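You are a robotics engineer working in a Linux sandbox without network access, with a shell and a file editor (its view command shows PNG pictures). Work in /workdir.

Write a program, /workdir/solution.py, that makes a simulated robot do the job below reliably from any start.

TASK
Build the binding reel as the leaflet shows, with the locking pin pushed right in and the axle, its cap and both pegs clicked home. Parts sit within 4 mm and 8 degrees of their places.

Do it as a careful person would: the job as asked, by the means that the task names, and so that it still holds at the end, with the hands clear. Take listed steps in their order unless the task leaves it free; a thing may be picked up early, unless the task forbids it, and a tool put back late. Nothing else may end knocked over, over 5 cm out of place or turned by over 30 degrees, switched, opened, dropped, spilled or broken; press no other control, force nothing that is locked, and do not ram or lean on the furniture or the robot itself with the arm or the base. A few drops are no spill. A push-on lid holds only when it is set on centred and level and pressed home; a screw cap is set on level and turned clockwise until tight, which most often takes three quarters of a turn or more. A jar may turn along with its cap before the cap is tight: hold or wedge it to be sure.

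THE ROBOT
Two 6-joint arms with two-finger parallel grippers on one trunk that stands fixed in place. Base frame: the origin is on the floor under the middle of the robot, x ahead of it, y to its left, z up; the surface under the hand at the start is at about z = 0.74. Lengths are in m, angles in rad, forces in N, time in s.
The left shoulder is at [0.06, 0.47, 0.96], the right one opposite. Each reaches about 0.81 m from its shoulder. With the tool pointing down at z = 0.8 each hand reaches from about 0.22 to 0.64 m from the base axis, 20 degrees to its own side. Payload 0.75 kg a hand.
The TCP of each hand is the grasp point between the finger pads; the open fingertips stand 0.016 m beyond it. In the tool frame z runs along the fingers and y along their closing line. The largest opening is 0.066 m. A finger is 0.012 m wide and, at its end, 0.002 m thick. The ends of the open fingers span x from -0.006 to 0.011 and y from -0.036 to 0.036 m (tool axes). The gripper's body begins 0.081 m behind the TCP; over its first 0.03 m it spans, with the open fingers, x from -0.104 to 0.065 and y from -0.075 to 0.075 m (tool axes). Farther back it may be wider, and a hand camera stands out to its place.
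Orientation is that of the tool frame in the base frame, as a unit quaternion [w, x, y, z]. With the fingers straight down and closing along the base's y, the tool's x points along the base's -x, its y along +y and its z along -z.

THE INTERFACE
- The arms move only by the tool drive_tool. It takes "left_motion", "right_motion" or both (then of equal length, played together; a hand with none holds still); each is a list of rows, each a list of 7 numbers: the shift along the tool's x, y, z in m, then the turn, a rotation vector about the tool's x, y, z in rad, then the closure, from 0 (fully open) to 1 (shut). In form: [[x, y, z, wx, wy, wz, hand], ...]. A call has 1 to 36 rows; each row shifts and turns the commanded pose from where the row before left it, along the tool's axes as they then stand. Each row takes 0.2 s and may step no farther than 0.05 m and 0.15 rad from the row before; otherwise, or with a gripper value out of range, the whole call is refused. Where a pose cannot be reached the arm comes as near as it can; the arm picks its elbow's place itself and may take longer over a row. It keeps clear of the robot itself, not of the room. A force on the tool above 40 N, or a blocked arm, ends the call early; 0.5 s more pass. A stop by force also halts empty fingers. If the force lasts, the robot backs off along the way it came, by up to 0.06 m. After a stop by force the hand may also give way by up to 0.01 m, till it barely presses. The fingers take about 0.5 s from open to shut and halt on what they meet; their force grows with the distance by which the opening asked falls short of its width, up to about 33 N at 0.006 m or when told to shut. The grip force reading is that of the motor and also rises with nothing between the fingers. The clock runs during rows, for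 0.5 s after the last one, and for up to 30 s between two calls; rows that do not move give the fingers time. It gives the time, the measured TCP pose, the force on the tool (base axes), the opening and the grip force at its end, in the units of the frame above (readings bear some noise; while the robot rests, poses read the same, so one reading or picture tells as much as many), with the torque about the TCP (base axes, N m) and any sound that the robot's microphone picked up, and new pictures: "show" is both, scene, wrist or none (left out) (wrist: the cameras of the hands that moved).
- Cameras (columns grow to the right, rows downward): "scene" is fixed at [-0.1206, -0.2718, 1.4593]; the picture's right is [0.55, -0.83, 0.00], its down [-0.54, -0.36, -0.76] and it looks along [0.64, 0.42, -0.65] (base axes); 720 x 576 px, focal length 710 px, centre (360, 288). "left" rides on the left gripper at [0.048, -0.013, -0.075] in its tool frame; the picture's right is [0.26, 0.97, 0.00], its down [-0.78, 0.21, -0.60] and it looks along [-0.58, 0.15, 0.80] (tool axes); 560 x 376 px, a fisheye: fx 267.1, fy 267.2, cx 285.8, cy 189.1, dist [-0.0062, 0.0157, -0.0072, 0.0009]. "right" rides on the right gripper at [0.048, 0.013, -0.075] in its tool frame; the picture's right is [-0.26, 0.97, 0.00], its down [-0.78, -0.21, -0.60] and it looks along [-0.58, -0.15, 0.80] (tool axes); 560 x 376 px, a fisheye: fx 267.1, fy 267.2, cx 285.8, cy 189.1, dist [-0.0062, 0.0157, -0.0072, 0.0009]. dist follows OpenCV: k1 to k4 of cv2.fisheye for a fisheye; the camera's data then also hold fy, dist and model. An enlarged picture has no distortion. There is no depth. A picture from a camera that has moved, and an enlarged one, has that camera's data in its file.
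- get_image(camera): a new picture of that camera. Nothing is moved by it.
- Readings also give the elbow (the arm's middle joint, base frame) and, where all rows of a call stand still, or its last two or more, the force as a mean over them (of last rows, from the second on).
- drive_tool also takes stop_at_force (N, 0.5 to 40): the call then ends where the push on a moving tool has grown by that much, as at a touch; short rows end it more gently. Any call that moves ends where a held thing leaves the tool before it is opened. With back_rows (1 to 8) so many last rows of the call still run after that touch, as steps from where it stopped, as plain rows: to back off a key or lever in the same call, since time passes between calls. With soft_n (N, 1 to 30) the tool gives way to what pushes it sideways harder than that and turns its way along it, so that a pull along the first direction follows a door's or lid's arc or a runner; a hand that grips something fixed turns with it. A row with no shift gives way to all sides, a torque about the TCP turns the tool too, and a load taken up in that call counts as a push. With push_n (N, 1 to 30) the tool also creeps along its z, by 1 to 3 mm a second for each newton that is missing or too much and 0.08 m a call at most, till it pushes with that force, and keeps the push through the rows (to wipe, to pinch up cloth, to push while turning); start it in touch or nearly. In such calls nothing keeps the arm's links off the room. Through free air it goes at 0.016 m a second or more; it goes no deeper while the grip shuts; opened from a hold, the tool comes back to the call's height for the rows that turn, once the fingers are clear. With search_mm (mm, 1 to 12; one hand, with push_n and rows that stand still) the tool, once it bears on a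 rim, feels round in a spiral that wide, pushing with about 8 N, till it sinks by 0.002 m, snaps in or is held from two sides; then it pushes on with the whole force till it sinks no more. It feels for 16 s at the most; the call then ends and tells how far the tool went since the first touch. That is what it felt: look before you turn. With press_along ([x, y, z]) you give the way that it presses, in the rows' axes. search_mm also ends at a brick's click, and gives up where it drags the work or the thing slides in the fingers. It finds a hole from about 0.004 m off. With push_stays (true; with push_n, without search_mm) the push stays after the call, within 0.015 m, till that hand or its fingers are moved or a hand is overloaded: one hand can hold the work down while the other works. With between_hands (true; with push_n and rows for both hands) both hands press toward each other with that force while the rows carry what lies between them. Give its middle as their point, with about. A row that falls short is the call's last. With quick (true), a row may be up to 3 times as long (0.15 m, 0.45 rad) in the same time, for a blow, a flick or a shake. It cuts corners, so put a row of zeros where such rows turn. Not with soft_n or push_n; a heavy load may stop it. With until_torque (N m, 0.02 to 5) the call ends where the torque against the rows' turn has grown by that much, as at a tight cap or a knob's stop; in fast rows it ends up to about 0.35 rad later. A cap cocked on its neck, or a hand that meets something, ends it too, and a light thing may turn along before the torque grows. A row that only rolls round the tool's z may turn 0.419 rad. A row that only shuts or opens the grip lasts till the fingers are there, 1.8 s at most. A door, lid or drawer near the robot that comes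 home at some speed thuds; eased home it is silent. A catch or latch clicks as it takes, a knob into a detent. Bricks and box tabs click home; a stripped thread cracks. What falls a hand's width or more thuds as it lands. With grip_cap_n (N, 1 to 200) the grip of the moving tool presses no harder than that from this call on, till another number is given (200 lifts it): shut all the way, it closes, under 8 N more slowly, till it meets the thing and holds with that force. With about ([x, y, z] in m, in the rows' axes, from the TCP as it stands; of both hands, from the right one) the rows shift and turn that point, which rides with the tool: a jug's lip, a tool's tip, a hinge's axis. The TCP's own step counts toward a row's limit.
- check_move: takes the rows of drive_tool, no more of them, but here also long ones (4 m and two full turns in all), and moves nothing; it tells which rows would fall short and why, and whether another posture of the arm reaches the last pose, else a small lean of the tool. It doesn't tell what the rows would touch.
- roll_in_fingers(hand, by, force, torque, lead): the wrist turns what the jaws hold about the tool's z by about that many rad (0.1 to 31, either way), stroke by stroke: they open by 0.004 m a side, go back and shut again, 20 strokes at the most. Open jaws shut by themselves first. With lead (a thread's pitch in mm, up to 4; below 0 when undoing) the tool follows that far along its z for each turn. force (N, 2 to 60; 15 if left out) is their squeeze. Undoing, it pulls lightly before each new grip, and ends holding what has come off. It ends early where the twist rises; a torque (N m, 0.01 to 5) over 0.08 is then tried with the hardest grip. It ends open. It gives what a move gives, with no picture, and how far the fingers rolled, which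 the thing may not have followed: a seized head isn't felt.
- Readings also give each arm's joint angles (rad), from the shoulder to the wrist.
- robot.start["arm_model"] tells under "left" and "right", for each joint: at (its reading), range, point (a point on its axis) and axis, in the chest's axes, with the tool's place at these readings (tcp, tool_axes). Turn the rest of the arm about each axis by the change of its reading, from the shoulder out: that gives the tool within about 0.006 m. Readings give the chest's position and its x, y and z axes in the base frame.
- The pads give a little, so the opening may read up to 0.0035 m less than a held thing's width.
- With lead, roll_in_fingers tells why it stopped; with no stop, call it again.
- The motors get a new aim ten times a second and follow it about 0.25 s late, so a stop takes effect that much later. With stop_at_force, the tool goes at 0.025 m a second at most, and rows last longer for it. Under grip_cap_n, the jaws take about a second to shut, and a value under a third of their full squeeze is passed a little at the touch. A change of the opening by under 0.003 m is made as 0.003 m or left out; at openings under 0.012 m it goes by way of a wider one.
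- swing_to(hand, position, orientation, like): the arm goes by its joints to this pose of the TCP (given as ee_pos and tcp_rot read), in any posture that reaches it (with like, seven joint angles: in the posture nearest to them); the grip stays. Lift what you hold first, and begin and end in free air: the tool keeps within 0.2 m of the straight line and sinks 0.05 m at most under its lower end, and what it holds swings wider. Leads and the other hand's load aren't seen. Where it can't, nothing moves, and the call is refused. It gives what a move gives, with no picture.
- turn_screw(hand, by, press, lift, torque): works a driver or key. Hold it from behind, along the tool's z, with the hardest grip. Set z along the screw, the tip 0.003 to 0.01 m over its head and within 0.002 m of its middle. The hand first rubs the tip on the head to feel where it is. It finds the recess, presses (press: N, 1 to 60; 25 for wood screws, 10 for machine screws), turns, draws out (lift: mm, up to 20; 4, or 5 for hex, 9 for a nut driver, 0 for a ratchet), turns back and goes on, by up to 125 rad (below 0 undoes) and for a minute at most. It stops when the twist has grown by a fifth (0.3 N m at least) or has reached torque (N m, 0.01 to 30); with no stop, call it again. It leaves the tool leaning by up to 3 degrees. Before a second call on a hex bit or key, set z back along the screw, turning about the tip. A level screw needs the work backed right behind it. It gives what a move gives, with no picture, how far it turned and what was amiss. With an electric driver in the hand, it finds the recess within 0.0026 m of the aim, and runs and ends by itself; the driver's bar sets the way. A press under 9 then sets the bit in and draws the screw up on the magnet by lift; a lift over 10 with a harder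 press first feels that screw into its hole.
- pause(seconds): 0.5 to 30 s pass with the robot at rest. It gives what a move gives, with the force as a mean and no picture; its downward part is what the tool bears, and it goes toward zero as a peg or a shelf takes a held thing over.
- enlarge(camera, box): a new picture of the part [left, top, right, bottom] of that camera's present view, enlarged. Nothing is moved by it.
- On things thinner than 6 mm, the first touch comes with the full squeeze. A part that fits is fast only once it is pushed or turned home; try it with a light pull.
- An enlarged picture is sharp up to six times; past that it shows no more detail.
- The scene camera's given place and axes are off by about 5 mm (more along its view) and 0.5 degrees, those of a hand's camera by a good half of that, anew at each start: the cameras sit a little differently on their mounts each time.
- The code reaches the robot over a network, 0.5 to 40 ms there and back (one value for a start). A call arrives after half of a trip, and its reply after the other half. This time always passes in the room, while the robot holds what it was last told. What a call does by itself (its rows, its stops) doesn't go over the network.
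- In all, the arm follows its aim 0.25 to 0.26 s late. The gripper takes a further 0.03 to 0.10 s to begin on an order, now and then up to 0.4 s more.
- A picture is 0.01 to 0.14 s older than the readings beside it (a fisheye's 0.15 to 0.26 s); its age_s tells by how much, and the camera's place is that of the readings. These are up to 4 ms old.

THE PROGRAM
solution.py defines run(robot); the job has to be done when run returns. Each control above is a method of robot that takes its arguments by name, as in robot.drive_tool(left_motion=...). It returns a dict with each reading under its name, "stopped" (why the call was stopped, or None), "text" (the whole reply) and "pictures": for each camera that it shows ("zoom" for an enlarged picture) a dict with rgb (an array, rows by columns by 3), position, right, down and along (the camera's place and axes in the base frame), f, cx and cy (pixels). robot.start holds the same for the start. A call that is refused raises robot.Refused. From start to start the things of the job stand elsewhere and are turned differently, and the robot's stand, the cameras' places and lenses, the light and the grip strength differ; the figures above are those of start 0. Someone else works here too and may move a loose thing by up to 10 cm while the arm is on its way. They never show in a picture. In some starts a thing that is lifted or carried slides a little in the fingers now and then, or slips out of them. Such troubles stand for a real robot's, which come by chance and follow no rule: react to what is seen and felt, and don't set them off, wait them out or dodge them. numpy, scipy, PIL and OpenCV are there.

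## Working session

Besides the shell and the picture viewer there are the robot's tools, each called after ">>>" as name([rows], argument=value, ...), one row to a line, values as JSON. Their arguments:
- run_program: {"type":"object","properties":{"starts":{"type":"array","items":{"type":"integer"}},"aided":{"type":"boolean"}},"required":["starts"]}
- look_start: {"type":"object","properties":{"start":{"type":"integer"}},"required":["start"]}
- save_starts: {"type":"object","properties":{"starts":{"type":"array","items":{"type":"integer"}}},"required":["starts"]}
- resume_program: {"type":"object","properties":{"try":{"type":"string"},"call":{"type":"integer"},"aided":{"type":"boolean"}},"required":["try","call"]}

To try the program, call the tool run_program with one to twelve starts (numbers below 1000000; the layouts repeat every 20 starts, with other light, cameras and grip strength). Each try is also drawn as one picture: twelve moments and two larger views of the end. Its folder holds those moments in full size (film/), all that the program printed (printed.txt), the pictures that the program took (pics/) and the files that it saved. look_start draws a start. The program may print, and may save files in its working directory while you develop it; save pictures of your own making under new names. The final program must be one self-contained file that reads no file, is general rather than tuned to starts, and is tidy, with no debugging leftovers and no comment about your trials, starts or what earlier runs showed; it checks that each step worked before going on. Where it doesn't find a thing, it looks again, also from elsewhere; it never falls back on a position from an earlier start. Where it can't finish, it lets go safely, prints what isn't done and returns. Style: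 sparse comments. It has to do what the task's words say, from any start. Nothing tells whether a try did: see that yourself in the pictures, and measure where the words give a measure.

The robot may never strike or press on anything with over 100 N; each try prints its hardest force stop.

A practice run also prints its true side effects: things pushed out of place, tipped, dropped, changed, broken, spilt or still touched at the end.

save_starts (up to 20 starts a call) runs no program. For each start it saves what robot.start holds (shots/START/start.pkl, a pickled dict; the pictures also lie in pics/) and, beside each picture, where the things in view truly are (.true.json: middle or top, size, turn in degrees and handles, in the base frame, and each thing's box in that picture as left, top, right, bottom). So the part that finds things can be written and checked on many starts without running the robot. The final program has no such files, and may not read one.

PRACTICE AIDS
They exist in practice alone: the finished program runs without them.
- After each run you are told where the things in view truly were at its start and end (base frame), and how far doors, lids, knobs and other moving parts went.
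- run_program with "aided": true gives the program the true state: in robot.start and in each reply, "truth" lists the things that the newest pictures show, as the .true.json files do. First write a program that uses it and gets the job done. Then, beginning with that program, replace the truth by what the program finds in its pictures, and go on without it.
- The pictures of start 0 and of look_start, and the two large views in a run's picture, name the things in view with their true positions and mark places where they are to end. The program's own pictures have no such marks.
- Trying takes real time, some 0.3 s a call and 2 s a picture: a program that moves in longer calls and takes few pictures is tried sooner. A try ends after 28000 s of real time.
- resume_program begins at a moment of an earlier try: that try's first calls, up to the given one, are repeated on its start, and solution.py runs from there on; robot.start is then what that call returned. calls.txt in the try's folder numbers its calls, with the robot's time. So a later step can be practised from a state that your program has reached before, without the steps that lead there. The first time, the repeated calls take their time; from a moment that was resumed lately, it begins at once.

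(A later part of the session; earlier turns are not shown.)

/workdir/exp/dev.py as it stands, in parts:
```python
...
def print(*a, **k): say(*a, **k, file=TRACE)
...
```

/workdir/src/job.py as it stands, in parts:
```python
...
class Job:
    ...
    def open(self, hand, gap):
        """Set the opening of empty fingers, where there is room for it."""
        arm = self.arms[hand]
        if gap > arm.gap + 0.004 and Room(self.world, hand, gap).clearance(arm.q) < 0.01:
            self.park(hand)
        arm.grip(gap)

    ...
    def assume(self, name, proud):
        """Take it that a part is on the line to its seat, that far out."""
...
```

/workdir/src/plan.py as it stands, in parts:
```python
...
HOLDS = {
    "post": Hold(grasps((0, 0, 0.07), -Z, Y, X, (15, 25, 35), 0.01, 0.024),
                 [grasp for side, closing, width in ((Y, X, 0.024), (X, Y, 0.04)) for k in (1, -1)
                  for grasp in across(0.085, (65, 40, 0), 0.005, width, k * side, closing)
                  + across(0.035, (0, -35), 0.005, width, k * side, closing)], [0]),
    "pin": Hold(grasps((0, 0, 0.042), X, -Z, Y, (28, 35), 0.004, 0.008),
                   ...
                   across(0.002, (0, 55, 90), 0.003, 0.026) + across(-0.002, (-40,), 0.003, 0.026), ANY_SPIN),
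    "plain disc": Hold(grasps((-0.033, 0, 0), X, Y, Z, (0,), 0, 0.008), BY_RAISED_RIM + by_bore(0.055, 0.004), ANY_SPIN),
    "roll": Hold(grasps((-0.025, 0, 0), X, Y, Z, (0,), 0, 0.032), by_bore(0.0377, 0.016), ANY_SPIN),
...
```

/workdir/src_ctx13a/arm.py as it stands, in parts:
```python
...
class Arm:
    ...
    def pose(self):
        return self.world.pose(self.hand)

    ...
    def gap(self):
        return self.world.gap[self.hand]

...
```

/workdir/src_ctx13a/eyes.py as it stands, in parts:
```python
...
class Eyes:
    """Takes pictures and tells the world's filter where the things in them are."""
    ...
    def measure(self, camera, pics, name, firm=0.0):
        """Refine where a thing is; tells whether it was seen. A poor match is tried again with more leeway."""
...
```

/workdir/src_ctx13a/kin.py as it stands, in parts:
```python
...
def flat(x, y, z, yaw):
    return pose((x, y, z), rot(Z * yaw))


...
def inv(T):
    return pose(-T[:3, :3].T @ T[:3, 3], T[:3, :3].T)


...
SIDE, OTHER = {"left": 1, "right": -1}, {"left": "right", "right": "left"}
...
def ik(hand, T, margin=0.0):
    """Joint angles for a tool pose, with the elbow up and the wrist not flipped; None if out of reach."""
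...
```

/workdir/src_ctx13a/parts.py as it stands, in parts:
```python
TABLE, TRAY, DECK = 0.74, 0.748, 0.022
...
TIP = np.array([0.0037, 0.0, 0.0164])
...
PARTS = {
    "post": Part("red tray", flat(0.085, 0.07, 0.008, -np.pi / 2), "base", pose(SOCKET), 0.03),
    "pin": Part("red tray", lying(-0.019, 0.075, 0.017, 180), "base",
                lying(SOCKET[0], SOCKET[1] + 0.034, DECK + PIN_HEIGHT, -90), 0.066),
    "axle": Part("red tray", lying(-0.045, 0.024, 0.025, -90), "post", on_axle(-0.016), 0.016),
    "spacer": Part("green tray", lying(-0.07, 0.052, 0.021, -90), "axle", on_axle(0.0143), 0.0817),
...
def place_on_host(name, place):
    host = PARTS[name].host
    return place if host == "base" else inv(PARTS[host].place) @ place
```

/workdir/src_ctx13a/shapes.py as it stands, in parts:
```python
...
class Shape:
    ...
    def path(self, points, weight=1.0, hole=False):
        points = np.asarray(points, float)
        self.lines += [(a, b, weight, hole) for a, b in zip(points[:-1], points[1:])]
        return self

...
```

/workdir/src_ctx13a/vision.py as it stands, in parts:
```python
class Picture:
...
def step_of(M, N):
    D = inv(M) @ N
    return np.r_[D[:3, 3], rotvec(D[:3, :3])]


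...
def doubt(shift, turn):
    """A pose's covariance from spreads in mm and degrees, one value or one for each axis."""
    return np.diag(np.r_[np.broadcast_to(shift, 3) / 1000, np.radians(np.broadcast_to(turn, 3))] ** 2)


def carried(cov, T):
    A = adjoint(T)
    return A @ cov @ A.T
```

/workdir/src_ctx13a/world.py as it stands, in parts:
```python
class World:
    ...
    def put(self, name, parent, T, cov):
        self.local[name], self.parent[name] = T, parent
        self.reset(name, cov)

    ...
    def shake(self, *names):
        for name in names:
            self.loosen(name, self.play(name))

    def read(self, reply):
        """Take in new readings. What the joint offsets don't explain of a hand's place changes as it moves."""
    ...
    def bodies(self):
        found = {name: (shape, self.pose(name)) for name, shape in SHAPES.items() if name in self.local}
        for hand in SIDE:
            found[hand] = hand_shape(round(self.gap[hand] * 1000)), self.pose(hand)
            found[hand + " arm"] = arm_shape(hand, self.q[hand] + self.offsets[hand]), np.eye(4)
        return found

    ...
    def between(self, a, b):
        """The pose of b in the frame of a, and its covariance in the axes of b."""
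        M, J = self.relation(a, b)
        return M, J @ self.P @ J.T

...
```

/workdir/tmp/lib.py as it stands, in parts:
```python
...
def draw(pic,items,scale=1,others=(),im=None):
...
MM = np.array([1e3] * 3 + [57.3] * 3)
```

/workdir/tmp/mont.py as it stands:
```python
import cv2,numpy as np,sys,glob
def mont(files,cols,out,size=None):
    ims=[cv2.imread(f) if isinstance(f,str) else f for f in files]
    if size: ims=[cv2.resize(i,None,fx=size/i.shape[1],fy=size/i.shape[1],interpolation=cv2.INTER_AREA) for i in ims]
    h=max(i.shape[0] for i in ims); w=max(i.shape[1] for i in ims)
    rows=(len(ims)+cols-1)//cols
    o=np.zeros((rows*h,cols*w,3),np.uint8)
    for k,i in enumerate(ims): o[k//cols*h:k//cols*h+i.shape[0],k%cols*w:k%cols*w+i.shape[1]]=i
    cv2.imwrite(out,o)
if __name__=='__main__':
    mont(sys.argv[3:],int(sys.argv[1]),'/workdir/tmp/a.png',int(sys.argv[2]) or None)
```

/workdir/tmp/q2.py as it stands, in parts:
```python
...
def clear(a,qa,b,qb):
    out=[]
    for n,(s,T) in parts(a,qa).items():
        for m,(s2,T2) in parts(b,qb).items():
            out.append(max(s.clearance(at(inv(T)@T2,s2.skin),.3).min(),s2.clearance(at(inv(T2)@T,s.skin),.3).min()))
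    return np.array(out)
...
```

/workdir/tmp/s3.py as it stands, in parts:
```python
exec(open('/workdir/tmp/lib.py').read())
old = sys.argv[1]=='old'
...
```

View /workdir/tmp/a.png

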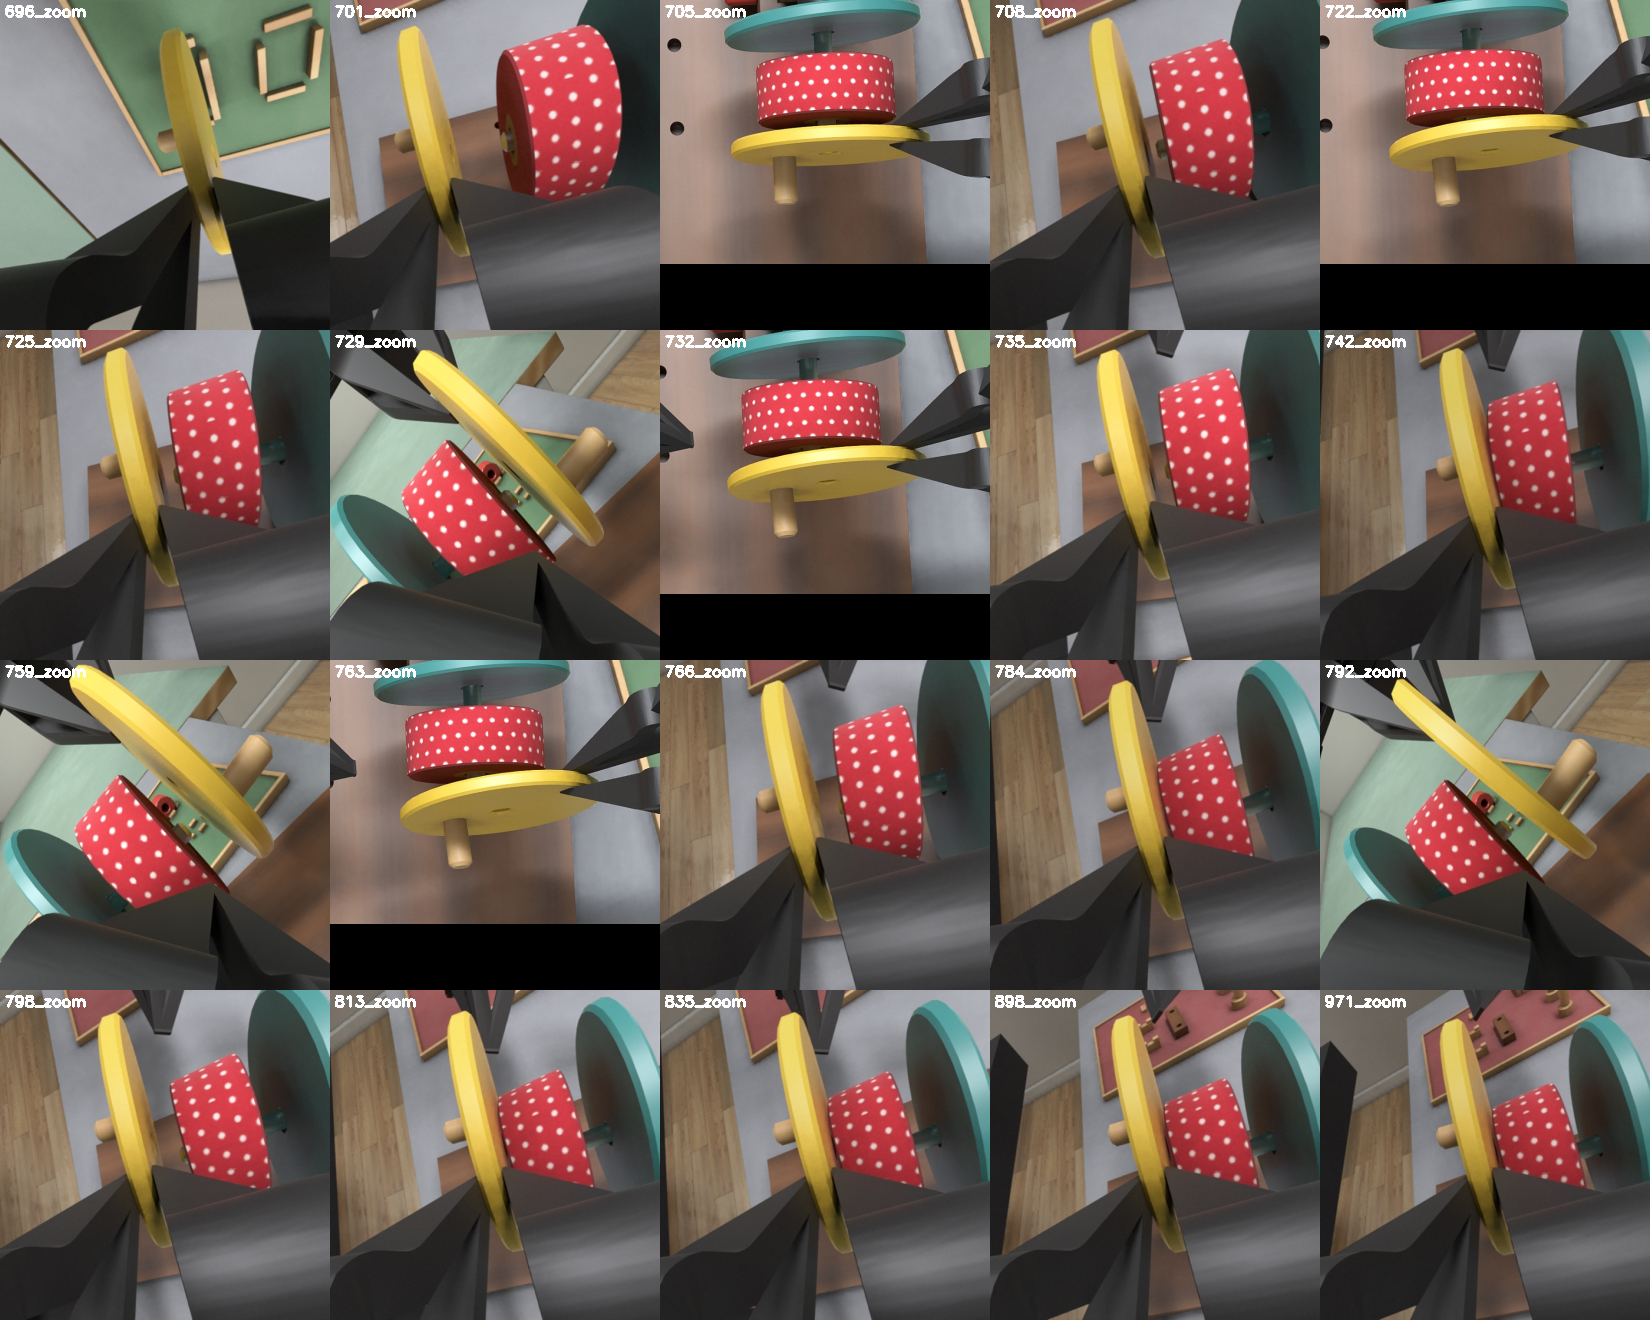

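View /workdir/tmp/b.png

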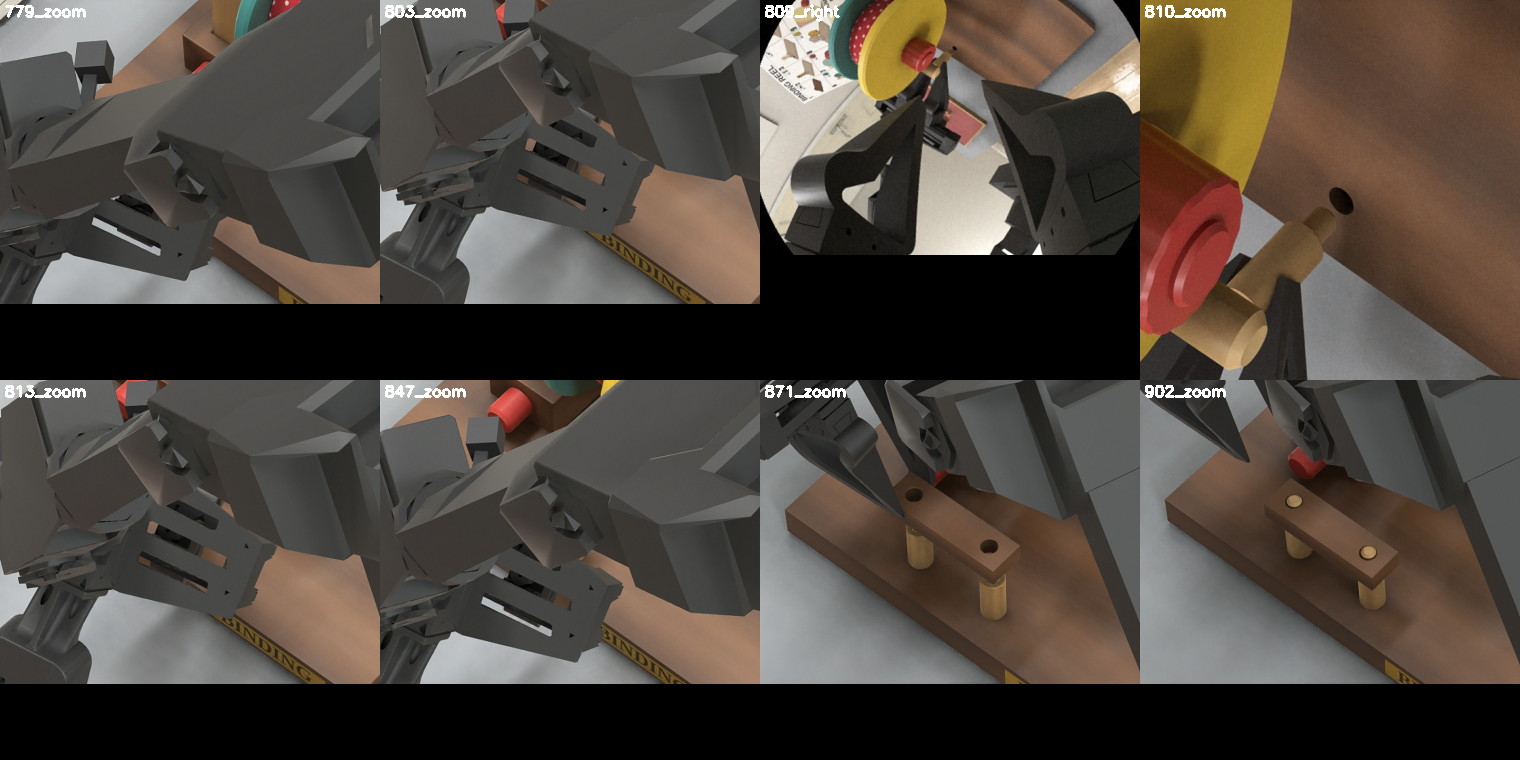

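```bash
cd /workdir && cat src/world.py | sed -n 1,150p; awk '/^fetch crank/,/== crank/' runs/048_start177/trace.txt | cut -c1-230 | head -30
```

```text
class World:
    """Kalman filter over a tree of frames (hands, cameras, things) and the offsets of the arms' joints."""

    WOBBLE = doubt(0.8, 0.25)

    def __init__(self, start):
        self.q = {hand: read_joints(start, hand) for hand in SIDE}
        self.gap = {hand: start[hand + "_finger_gap"] for hand in SIDE}
        self.offsets = {hand: np.zeros(6) for hand in SIDE}
        self.local, self.parent, self.slot, self.clicks = {}, {}, {}, 0
        self.P = np.zeros((0, 0))
        for hand in SIDE:
            self.reset(hand + " joints", np.diag([0.022, 0.02, 0.022, 0.045, 0.04, 0.06]) ** 2)
            self.put(hand, None, np.eye(4), self.WOBBLE)

    def reset(self, name, cov):
        if name not in self.slot:
            self.slot[name] = slice(len(self.P), len(self.P) + 6)
            self.P = np.pad(self.P, (0, 6))
        i = self.slot[name]
        self.P[i] = self.P[:, i] = 0
        self.P[i, i] = cov

    def put(self, name, parent, T, cov):
        self.local[name], self.parent[name] = T, parent
        self.reset(name, cov)

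    def loosen(self, name, cov):
        self.P[self.slot[name], self.slot[name]] += cov

    def play(self, name):
        """The covariance of a small move that a thing can make unnoticed, where it now is."""
        parent, T = self.parent[name], self.local[name]
        if parent in SIDE:
            return carried(doubt((1.2, 0.15, 1.2), (0.5, 2.5, 0.5)), inv(T) @ pose(TIP))
        if name not in PARTS:
            return doubt((1.5, 1.5, 0.02), (0.02, 0.02, 0.6))
        if parent != PARTS[name].host:
            return carried(doubt((1.5, 1.5, 0.3), (0.7, 0.7, 2)), pose(R=T[:3, :3].T))
        if name == "post":
            return carried(doubt(0.2, (0.6, 1.2, 0.4)), along(PIN_HEIGHT))
        return doubt((0.2, 0.2, 0.2 if name == "axle" else 1.5), (0.7, 0.7, 0.1))

    def shake(self, *names):
        for name in names:
            self.loosen(name, self.play(name))

    def read(self, reply):
        """Take in new readings. What the joint offsets don't explain of a hand's place changes as it moves."""
        self.clicks += "snap" in reply["text"] or "click" in reply["text"]
        for hand in SIDE:
            q, i = read_joints(reply, hand), self.slot[hand]
            keep = np.exp(-max(np.linalg.norm(q - self.q[hand]) - 0.003, 0) / 0.8)
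            self.P[i] *= keep
            self.P[:, i] *= keep
            self.loosen(hand, (1 - keep ** 2) * self.WOBBLE)
            self.local[hand] = stepped(np.eye(4), keep * step_of(np.eye(4), self.local[hand]))
            self.q[hand], self.gap[hand] = q, reply[hand + "_finger_gap"]

    def tool(self, hand, q):
        return fk(hand, q + self.offsets[hand]) @ self.local[hand]

    def joints_for(self, hand, T, margin=0.0):
        q = ik(hand, T @ inv(self.local[hand]), margin)
        return None if q is None else q - self.offsets[hand]

    def pose(self, name):
        if name in SIDE:
            return self.tool(name, self.q[name])
        return np.eye(4) if name is None else self.pose(self.parent[name]) @ self.local[name]

    def bodies(self):
        found = {name: (shape, self.pose(name)) for name, shape in SHAPES.items() if name in self.local}
        for hand in SIDE:
            found[hand] = hand_shape(round(self.gap[hand] * 1000)), self.pose(hand)
            found[hand + " arm"] = arm_shape(hand, self.q[hand] + self.offsets[hand]), np.eye(4)
        return found

    def family(self, name):
        """A thing and all that it carries."""
        return [name] + [member for child, parent in self.parent.items() if parent == name for member in self.family(child)]

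    def slope(self, name):
        """How the frame shifts and turns, in its own axes, with each of the filter's states."""
        if name is None:
            return np.zeros((6, len(self.P)))
        J = adjoint(inv(self.local[name])) @ self.slope(self.parent[name])
        J[:, self.slot[name]] = np.eye(6)
        if name in SIDE:
            back = np.kron(np.eye(2), self.pose(name)[:3, :3].T)
            J[:, self.slot[name + " joints"]] = back @ jacobian(name, self.q[name] + self.offsets[name])
        return J

    def relation(self, a, b):
        M = inv(self.pose(a)) @ self.pose(b)
        return M, self.slope(b) - adjoint(inv(M)) @ self.slope(a)

    def between(self, a, b):
        """The pose of b in the frame of a, and its covariance in the axes of b."""
        M, J = self.relation(a, b)
        return M, J @ self.P @ J.T

    def attach(self, name, parent):
        (M, J), i = self.relation(parent, name), self.slot[name]
        self.P[i] = J @ self.P
        self.P[:, i] = self.P @ J.T
        self.local[name], self.parent[name] = M, parent

    def observe(self, a, b, seen):
        local, offsets, x = dict(self.local), dict(self.offsets), np.zeros(len(self.P))
        soften = np.linalg.inv(np.eye(6) + seen.info @ doubt(0.08, 0.06))
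        info, pull = soften @ seen.info, soften @ seen.pull
        for _ in range(3):
            M, J = self.relation(a, b)
            gain = self.P @ J.T @ np.linalg.inv(np.eye(6) + info @ J @ self.P @ J.T)
            x = gain @ (pull + info @ (J @ x - step_of(seen.pose, M)))
            self.local = {name: stepped(T, x[self.slot[name]]) for name, T in local.items()}
            self.offsets = {hand: offsets[hand] + x[self.slot[hand + " joints"]] for hand in SIDE}
        self.P -= gain @ info @ J @ self.P
        self.P = (self.P + self.P.T) / 2
fetch crank disc from green tray right [ 0.34  0.05 -0.94] 0.018 0
 #508 r: green tray 0.89/0.84/365 2.2mm 0.2d; crank disc 0.85/0.78/692 1.5mm 0.5d
  gap 0.0074 off [ 0.07 -0.54  0.55  0.05 -0.01 -0.3 ]
 #516 r: crank disc 0.83/0.79/638 0.8mm 0.9d
  in hand [-0.55  0.53 -0.44  0.3   0.56  0.65]
place crank disc 0.38 [ 0.02  0.65 -0.76]
 #520 r: base 0.85/0.62/252 1.2mm 0.4d; post 0.94/0.88/28 0.6mm 0.2d; axle 0.67/0.56/46 0.5mm 0.1d; crank disc 0.86/0.80/652 0.9mm 0.5d
 #524 s: base 0.89/0.78/333 0.2mm 0.1d; post 0.90/0.00/54 0.0mm 0.1d; axle -; crank disc 0.73/0.62/218 1.7mm 0.8d
 #527 r: base 0.89/0.62/204 0.2mm 0.0d; post 1.00/1.00/45 0.8mm 0.3d; axle 0.73/0.50/46 0.1mm 0.1d; crank disc 0.73/0.56/595 0.7mm 0.4d
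 #531 l: base 0.92/0.84/312 0.8mm 0.3d; post 0.75/0.54/99 0.3mm 0.2d; axle 0.76/0.70/65 0.2mm 0.1d; crank disc 0.73/0.68/623 0.5mm 1.5d
 #534 s: base 0.94/0.85/30 0.1mm 0.0d; post -; axle -; crank disc -
 #537 r: base 0.88/0.61/204 0.3mm 0.1d; post 1.00/1.00/45 0.6mm 0.1d; axle 0.77/0.75/48 0.1mm 0.2d; crank disc 0.76/0.60/604 0.7mm 0.8d
  miss [-0.55 -0.6   2.25] [-0.16  0.18 -0.7 ] 2
  press 23.7 0.5 off [-0.11  0.33 21.64] F [-4.04  2.92  3.4 ] 
  press 17.7 1.5 off [-0.7  -0.07 11.04] F [-2.92  2.4   2.96] 
 #542 r: base 0.95/0.83/234 0.4mm 0.1d; post 1.00/1.00/88 0.9mm 0.1d; axle 0.24/0.00/8 0.0mm 0.0d; crank disc 0.74/0.61/487 0.1mm 0.5d
  engaged [-0.7   0.05 11.28]
  press 6.3 1.5 off [-1.48  0.34  0.32] F [-3.2   1.92  5.24] 
  press -2.7 3 off [-0.43 -0.81 -4.59] F [-3.84 -0.15  5.71] 
 #550 r: base 0.93/0.85/308 0.2mm 0.1d; post 0.93/0.91/144 1.2mm 0.3d; axle 0.78/0.53/51 0.5mm 0.3d; crank disc 0.62/0.47/502 0.6mm 2.2d; crank disc 0.62/0.47/503 0.6mm 2.2d
 #553 s: base 0.94/0.85/29 0.4mm 0.1d; post -; axle -; crank disc 0.81/0.67/53 0.5mm 0.1d
  proud -0.10673415115469709 [  0.12   0.36  -0.11  -0.47  -0.18 -58.21] False
  TRUE crank disc age 0 [ 2.96 -0.49 -3.  ] tilt 91 base [0.44, 0.131, 0.766] 178.0
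== crank disc call 553 t 839.3 real 1772 cpu 184
```

>>> save_starts(starts=[417])

```text
shots/417: start.pkl, pics/000_scene.true.json, pics/000_right.true.json, pics/000_left.true.json
```

```bash
cd /workdir && cat > tmp/r417.py <<'EOF'
exec(open('/workdir/tmp/lib.py').read())
start=pickle.load(open('/workdir/shots/417/start.pkl','rb'))
class R: pass
r=R(); r.start=start
job=Job(r); w,e=job.world,job.eyes
mount={h:w.local[h+' camera'].copy() for h in SIDE}
D='/workdir/runs/053_start417/pics/'
files=sorted(glob.glob(D+'*.png'),key=lambda f:int(os.path.basename(f).split('_')[0]))
def P(f,cam):
    d=json.load(open(f[:-4]+'.json')); d['rgb']=cv2.imread(f)[...,::-1]; return Picture(d,e.white[cam])
looks=[]
for f in files:
    n,c=os.path.basename(f)[:-4].split('_'); n=int(n)
    if c=='zoom': looks[-1][2].append(f)
    else: looks.append((n,c,[f]))
def setq(hand,f):
    q=ik(hand,P(f,hand).pose@inv(mount[hand]))
    rep={h+'_finger_gap':w.gap[h] for h in SIDE}; rep['text']=''
    qs=dict(w.q); qs[hand]=q
    global read_joints
    read_joints=lambda reply,h:qs[h]
    w.read(rep)
notes=[]
_m=Eyes.match
def match(self,camera,pics,name,*a):
    M=self.world.between(camera+' camera',name)[0]; f=_m(self,camera,pics,name,*a)
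    d=step_of(M,f.pose)*MM if f else 0
    notes.append(f"{name[:5]} {f.share:.2f}/{f.firm:.2f}/{f.support:.0f} {np.linalg.norm(d[:3]):.1f}mm {np.linalg.norm(d[3:5]):.1f}d" if f else name[:5]+" -"); return f
Eyes.match=match
for n,c,fs in looks:
    if n in (3,7): w.gap[c]=0.066; setq(c,fs[0]); e.measure(c,[P(f,c) for f in fs],c)
w.put('base',None,flat(0.458,0.119,TABLE,np.radians(176)),doubt((5,5,0.3),(0.1,0.1,1)))
for name in ('post','pin','axle','spacer','plain disc','roll'):
    w.put(name,PARTS[name].host,place_on_host(name,PARTS[name].place),doubt(1,1)); job.assume(name,0.018 if name=='roll' else 0)
w.gap['right']=0.035
ims=[]
for i,(n,c,fs) in enumerate(looks):
    if n<680 or n>int(sys.argv[1]) or n in (688,695): continue
    if n==700:
        w.gap['right']=0.0074
        nxt=[l for l in looks if l[0]==707][0]; setq('right',nxt[2][0])
        seat=w.pose('axle')@place_on_host('crank disc',PARTS['crank disc'].place)
        G=max(HOLDS['crank disc'].grasps,key=lambda g:(w.pose('right')@inv(g.pose))[:3,2]@seat[:3,2])
        L=pickle.load(open('/workdir/runs/048_start177/looks/0520.after','rb'))['local']['crank disc']
        w.put('crank disc','right',L,carried(doubt((3,3,3),(4,3,4)),inv(L)@pose(TIP))+doubt(0,(0,0,40)))
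    if c in SIDE: setq(c,fs[0])
    if c!='right' and n>700: setq('right',[l for l in looks[i:] if l[1]=='right'][0][2][0])
    pics=[P(f,c) for f in fs]; notes.clear()
    if n>=700 and c=='right': w.shake('crank disc')
    for name in ['base','post','axle']+(['crank disc'] if n>=700 else ['roll']): e.measure(c,pics,name)
    nom=w.pose('base')@PARTS['axle'].place
    print(n,c[0],'; '.join(notes)); print('     axle',(step_of(nom,w.pose('axle'))*MM).round(1),'disc vs axle',(np.cross(w.pose('axle')[:3,2],w.pose('crank disc')[:3,2])*57.3).round(1),'inhand',(w.local['crank disc'][:3,2]*57.3).round(1),(w.offsets['right']*57.3).round(1))
    if n>=700:
        V=inv(w.pose(c+' camera')); B=w.bodies()
        im=draw(pics[-1],[(B[k][0],V@B[k][1]) for k in ('base','post','axle','crank disc','roll','plain disc')],others=[(B['right'][0],V@B['right'][1])])
        k=520/max(im.shape[:2]); im=cv2.resize(im,None,fx=k,fy=k); cc=np.zeros((520,520,3),np.uint8); cc[:im.shape[0],:im.shape[1]]=im[:520,:520]; ims.append(cc)
ims=ims[:9]+[ims[0]*0]*(9-len(ims[:9]))
cv2.imwrite('/workdir/tmp/a.png',np.vstack([np.hstack(ims[i:i+3]) for i in (0,3,6)]))
EOF
rm -f tmp/a.png; time python3 tmp/r417.py 800 | cut -c1-260
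```

```text
680 r base 0.81/0.57/158 3.1mm 2.6d; post 0.89/0.79/110 0.6mm 0.9d; axle 0.51/0.31/44 1.4mm 0.8d; axle 0.49/0.27/44 1.5mm 1.0d; axle 0.54/0.36/44 2.0mm 1.6d; roll 0.75/0.53/265 6.4mm 1.5d
     axle [ 0.1 -1.1 -0.2 -1.1  0.2  0.7] disc vs axle [-0.2  0.  57.2] inhand [  0.  -57.3   0. ] [ 0.6 -0.3 -0.2 -1.9 -0.8 -0.6]
683 s base 0.80/0.68/148 12.2mm 0.6d; post 0.68/0.35/141 4.2mm 1.0d; axle 0.65/0.40/30 1.6mm 0.3d; axle 0.64/0.37/30 1.3mm 1.5d; roll 0.78/0.61/205 1.2mm 0.6d
     axle [ 0.4 -0.1 -0.9 -0.4  0.4  0.3] disc vs axle [-0.4  0.  57.1] inhand [  0.  -57.3   0. ] [ 0.5 -0.4  0.1 -1.2 -1.  -1.1]
700 r base 0.64/0.33/173 19.7mm 1.2d; base 0.65/0.33/173 19.7mm 1.2d; post -; axle 0.18/0.02/15 1.2mm 0.5d; axle 0.57/0.41/41 3.6mm 0.6d; axle -; crank 0.76/0.62/510 0.8mm 0.6d
     axle [ 0.4 -0.1 -0.9 -0.4  0.4  0.3] disc vs axle [-0.1 -1.4 -0.5] inhand [ -0.1 -57.3   0.1] [-0.1 -0.2  0.9 -0.9 -0.1 -2.2]
704 s base 0.97/0.95/148 1.5mm 0.1d; post 0.86/0.78/37 0.1mm 0.1d; axle 0.61/-0.00/13 0.0mm 0.0d; crank 0.82/0.47/202 0.6mm 0.0d
     axle [ 0.5 -0.2 -1.  -0.4  0.4  0.3] disc vs axle [-0.1 -0.8 -0.2] inhand [ -0.1 -57.3   0.1] [-0.1 -0.2  0.9 -0.9 -0.1 -2.2]
707 r base 0.79/0.32/140 0.2mm 0.1d; post 0.73/0.50/30 0.4mm 0.2d; axle 0.22/0.00/15 0.2mm 0.0d; axle 0.19/0.00/13 0.1mm 0.5d; axle 0.33/0.01/13 0.3mm 1.0d; crank 0.66/0.45/481 0.4mm 0.1d; crank 0.66/0.45/482 0.4mm 0.1d
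     axle [ 0.6 -0.2 -1.1 -0.4  0.4  0.2] disc vs axle [-0.1 -0.8 -0.3] inhand [ -0.  -57.3   0.1] [-0.1 -0.3  0.9 -1.  -0.  -2.1]
721 s base 0.97/0.95/133 0.1mm 0.0d; post 0.86/0.78/36 0.1mm 0.1d; axle 0.48/-0.00/11 0.0mm 0.0d; crank 0.92/0.79/245 0.5mm 0.1d
     axle [ 0.6 -0.3 -1.1 -0.4  0.3  0.2] disc vs axle [0.2 2.6 3.5] inhand [ -0.  -57.3   0.1] [-0.1 -0.2  0.8 -1.1  0.1 -2.1]
724 r base 0.73/0.44/138 0.3mm 0.1d; post 0.86/0.68/49 0.5mm 0.2d; axle 0.48/0.02/23 0.1mm 0.1d; axle 0.50/0.02/23 0.2mm 0.7d; axle 0.53/0.02/25 1.0mm 2.0d; crank 0.67/0.48/488 0.1mm 0.1d
     axle [ 0.5 -0.3 -1.2 -0.4  0.3  0.2] disc vs axle [0.2 2.7 3.4] inhand [ -0.  -57.3   0.1] [-0.1 -0.2  0.9 -1.2  0.1 -2. ]
728 l base 0.38/0.07/148 15.1mm 3.3d; base 0.38/0.07/147 15.0mm 3.3d; base 0.38/0.07/148 15.0mm 3.3d; post 0.05/0.02/22 47.1mm 6.6d; post 0.02/0.00/12 69.6mm 10.2d; post 0.04/0.00/27 58.3mm 12.0d; axle 0.34/0.12/32 9.1mm 13.7d; axle 0.04/0.00/7 13.5mm 15.0d; a
     axle [ 0.5 -0.3 -1.2 -0.4  0.3  0.2] disc vs axle [0.2 2.8 3.4] inhand [ -0.  -57.3   0.1] [ 0.1 -0.2  0.8 -1.2  0.1 -1.9]
731 s base 0.90/0.84/196 0.4mm 0.0d; post 0.86/0.83/47 0.1mm 0.1d; axle 0.68/0.56/46 0.4mm 0.4d; crank 0.84/0.63/673 0.9mm 0.1d
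     axle [ 0.6 -0.2 -1.3 -0.2  0.3  0.2] disc vs axle [0.2 2.7 3.6] inhand [ -0.  -57.3   0.1] [ 0.1 -0.2  0.8 -1.1  0.1 -2. ]
734 r base 0.72/0.44/138 0.3mm 0.1d; post 0.87/0.71/47 0.2mm 0.2d; axle 0.46/0.02/21 0.3mm 0.1d; axle 0.46/0.02/21 0.1mm 0.5d; axle 0.46/0.02/21 0.2mm 0.7d; crank 0.72/0.56/511 0.2mm 0.0d
     axle [ 0.6 -0.3 -1.3 -0.2  0.3  0.2] disc vs axle [0.2 2.7 3.6] inhand [ -0.  -57.3   0.1] [ 0.1 -0.3  0.9 -1.1  0.2 -2. ]
741 r base 0.62/0.32/131 0.3mm 0.0d; base 0.62/0.34/131 0.4mm 0.1d; post 0.88/0.83/94 1.3mm 0.8d; axle 0.46/0.03/31 0.2mm 0.1d; axle 0.51/0.03/32 0.4mm 0.7d; axle 0.51/0.03/31 0.6mm 1.2d; crank 0.74/0.59/451 0.2mm 0.2d
     axle [ 0.5 -0.2 -1.3 -0.2  0.3  0. ] disc vs axle [0.4 5.2 4.4] inhand [  0.  -57.3   0. ] [ 0.2 -0.3  0.9 -1.1 -0.  -2. ]
758 l base 0.48/0.12/187 0.6mm 0.0d; base 0.48/0.12/186 0.7mm 0.1d; base 0.48/0.12/186 0.7mm 0.1d; post 0.00/0.00/0 0.0mm 0.0d; post 0.00/0.00/0 0.0mm 0.0d; post 0.00/0.00/0 0.1mm 0.6d; axle 0.51/0.19/39 1.5mm 0.1d; axle 0.45/0.24/36 1.1mm 1.6d; axle 0.24/0.18
     axle [ 0.5 -0.2 -1.2 -0.2  0.3  0. ] disc vs axle [0.3 4.8 4.6] inhand [ -0.  -57.3  -0. ] [ 0.2 -0.3  1.  -0.9 -0.2 -2.2]
762 s base 0.92/0.87/191 0.2mm 0.0d; post 0.88/0.81/49 0.2mm 0.1d; axle 0.57/0.04/31 0.3mm 0.3d; axle 0.51/0.08/34 0.6mm 0.9d; crank 0.84/0.75/683 0.8mm 0.4d
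     axle [ 0.5 -0.2 -1.1 -0.1  0.3  0. ] disc vs axle [0.4 5.  4.8] inhand [  0.1 -57.3  -0.1] [ 0.3 -0.4  1.1 -0.8 -0.3 -2.1]
765 r base 0.65/0.45/126 1.6mm 0.2d; base 0.60/0.40/123 1.8mm 0.1d; post 1.00/1.00/65 0.5mm 0.3d; axle 0.48/0.02/24 0.6mm 0.1d; axle 0.48/0.02/24 0.0mm 0.8d; axle 0.48/0.02/24 0.1mm 0.9d; crank 0.69/0.40/494 0.9mm 0.2d
     axle [ 0.5 -0.3 -1.1 -0.1  0.3  0. ] disc vs axle [0.4 5.  5. ] inhand [ -0.1 -57.3  -0.1] [ 0.2 -0.4  1.1 -0.9  0.  -2.2]
771 l base 0.44/0.10/187 2.4mm 0.6d; base 0.45/0.10/187 2.4mm 0.4d; base 0.44/0.10/187 2.4mm 0.4d; post 0.00/0.00/0 0.0mm 0.0d; post 0.00/0.00/0 0.0mm 0.2d; post 0.00/0.00/0 0.2mm 0.7d; axle 0.41/0.20/30 0.7mm 0.1d; axle 0.43/0.12/31 0.5mm 1.4d; axle 0.43/0.31
     axle [ 0.5 -0.3 -1.1 -0.   0.2  0.1] disc vs axle [ 0.7  8.7 -1.7] inhand [ -0.1 -57.3  -0.1] [ 0.2 -0.4  1.1 -1.  -0.  -2.1]
774 s base 0.87/0.83/191 0.1mm 0.0d; post 0.89/0.87/50 0.1mm 0.1d; axle 0.54/0.00/28 0.0mm 0.0d; axle 0.57/0.00/29 0.1mm 0.2d; axle 0.63/0.00/29 0.5mm 0.6d; crank 0.84/0.69/683 0.9mm 0.2d
     axle [ 0.5 -0.3 -1.  -0.1  0.2  0. ] disc vs axle [ 0.7  8.7 -1.8] inhand [ -0.  -57.3  -0.1] [ 0.3 -0.4  1.  -1.  -0.1 -2. ]
777 r base 0.68/0.59/148 0.8mm 0.2d; post 0.96/0.92/66 0.2mm 0.1d; axle 0.38/0.01/22 0.3mm 0.1d; axle 0.39/0.01/23 0.2mm 0.8d; axle 0.43/0.01/23 0.9mm 1.5d; crank 0.75/0.57/525 0.5mm 0.1d
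     axle [ 0.5 -0.3 -1.1 -0.1  0.2  0. ] disc vs axle [ 0.7  8.6 -1.9] inhand [ -0.2 -57.3   0.1] [ 0.3 -0.4  1.1 -1.   0.  -2.1]
783 r base 0.59/0.46/138 0.2mm 0.1d; base 0.60/0.46/138 0.3mm 0.1d; post 0.87/0.77/98 1.2mm 0.6d; axle 0.41/0.01/28 0.1mm 0.1d; axle 0.41/0.01/28 0.2mm 0.2d; axle 0.40/0.01/26 0.7mm 0.7d; crank 0.78/0.56/469 0.3mm 0.1d
     axle [ 0.4 -0.2 -1.1 -0.1  0.2 -0. ] disc vs axle [ 0.7  8.7 -1. ] inhand [ -0.2 -57.3   0. ] [ 0.4 -0.3  0.9 -1.  -0.1 -2. ]
791 l base 0.47/0.11/193 1.8mm 0.3d; base 0.47/0.12/194 1.8mm 0.2d; base 0.47/0.12/194 1.8mm 0.2d; post 0.00/0.00/0 0.0mm 0.0d; post 0.00/0.00/0 0.0mm 0.2d; post 0.00/0.00/0 0.2mm 0.8d; axle 0.36/0.15/27 1.0mm 0.3d; axle 0.32/0.15/25 0.9mm 1.2d; axle 0.28/0.11
     axle [ 0.4 -0.2 -1.1 -0.1  0.2 -0. ] disc vs axle [ 0.7  9.1 -1. ] inhand [ -0.1 -57.3  -0.1] [ 0.3 -0.2  0.9 -1.   0.  -2. ]
794 s base 0.87/0.83/193 0.1mm 0.0d; post 0.86/0.82/49 0.1mm 0.1d; axle 0.61/0.00/28 0.2mm 0.1d; axle 0.61/0.00/29 0.5mm 0.3d; crank 0.83/0.73/678 0.6mm 0.3d
     axle [ 0.4 -0.2 -1.  -0.   0.2 -0. ] disc vs axle [ 0.7  9.2 -0.9] inhand [ -0.  -57.3  -0.2] [ 0.3 -0.3  0.9 -1.   0.  -2. ]
797 r base 0.73/0.64/140 0.5mm 0.1d; post 0.97/0.95/57 0.5mm 0.2d; axle 0.38/0.01/20 0.5mm 0.1d; axle 0.40/0.01/20 0.1mm 0.8d; axle 0.35/0.01/19 0.3mm 1.5d; crank 0.72/0.48/516 0.7mm 0.1d
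     axle [ 0.4 -0.2 -1.  -0.   0.2 -0.1] disc vs axle [ 0.7  9.2 -0.9] inhand [  0.  -57.3  -0.3] [ 0.3 -0.3  0.9 -1.  -0.  -1.9]
real	0m24.156s
user	0m33.620s
sys	0m1.830s
```

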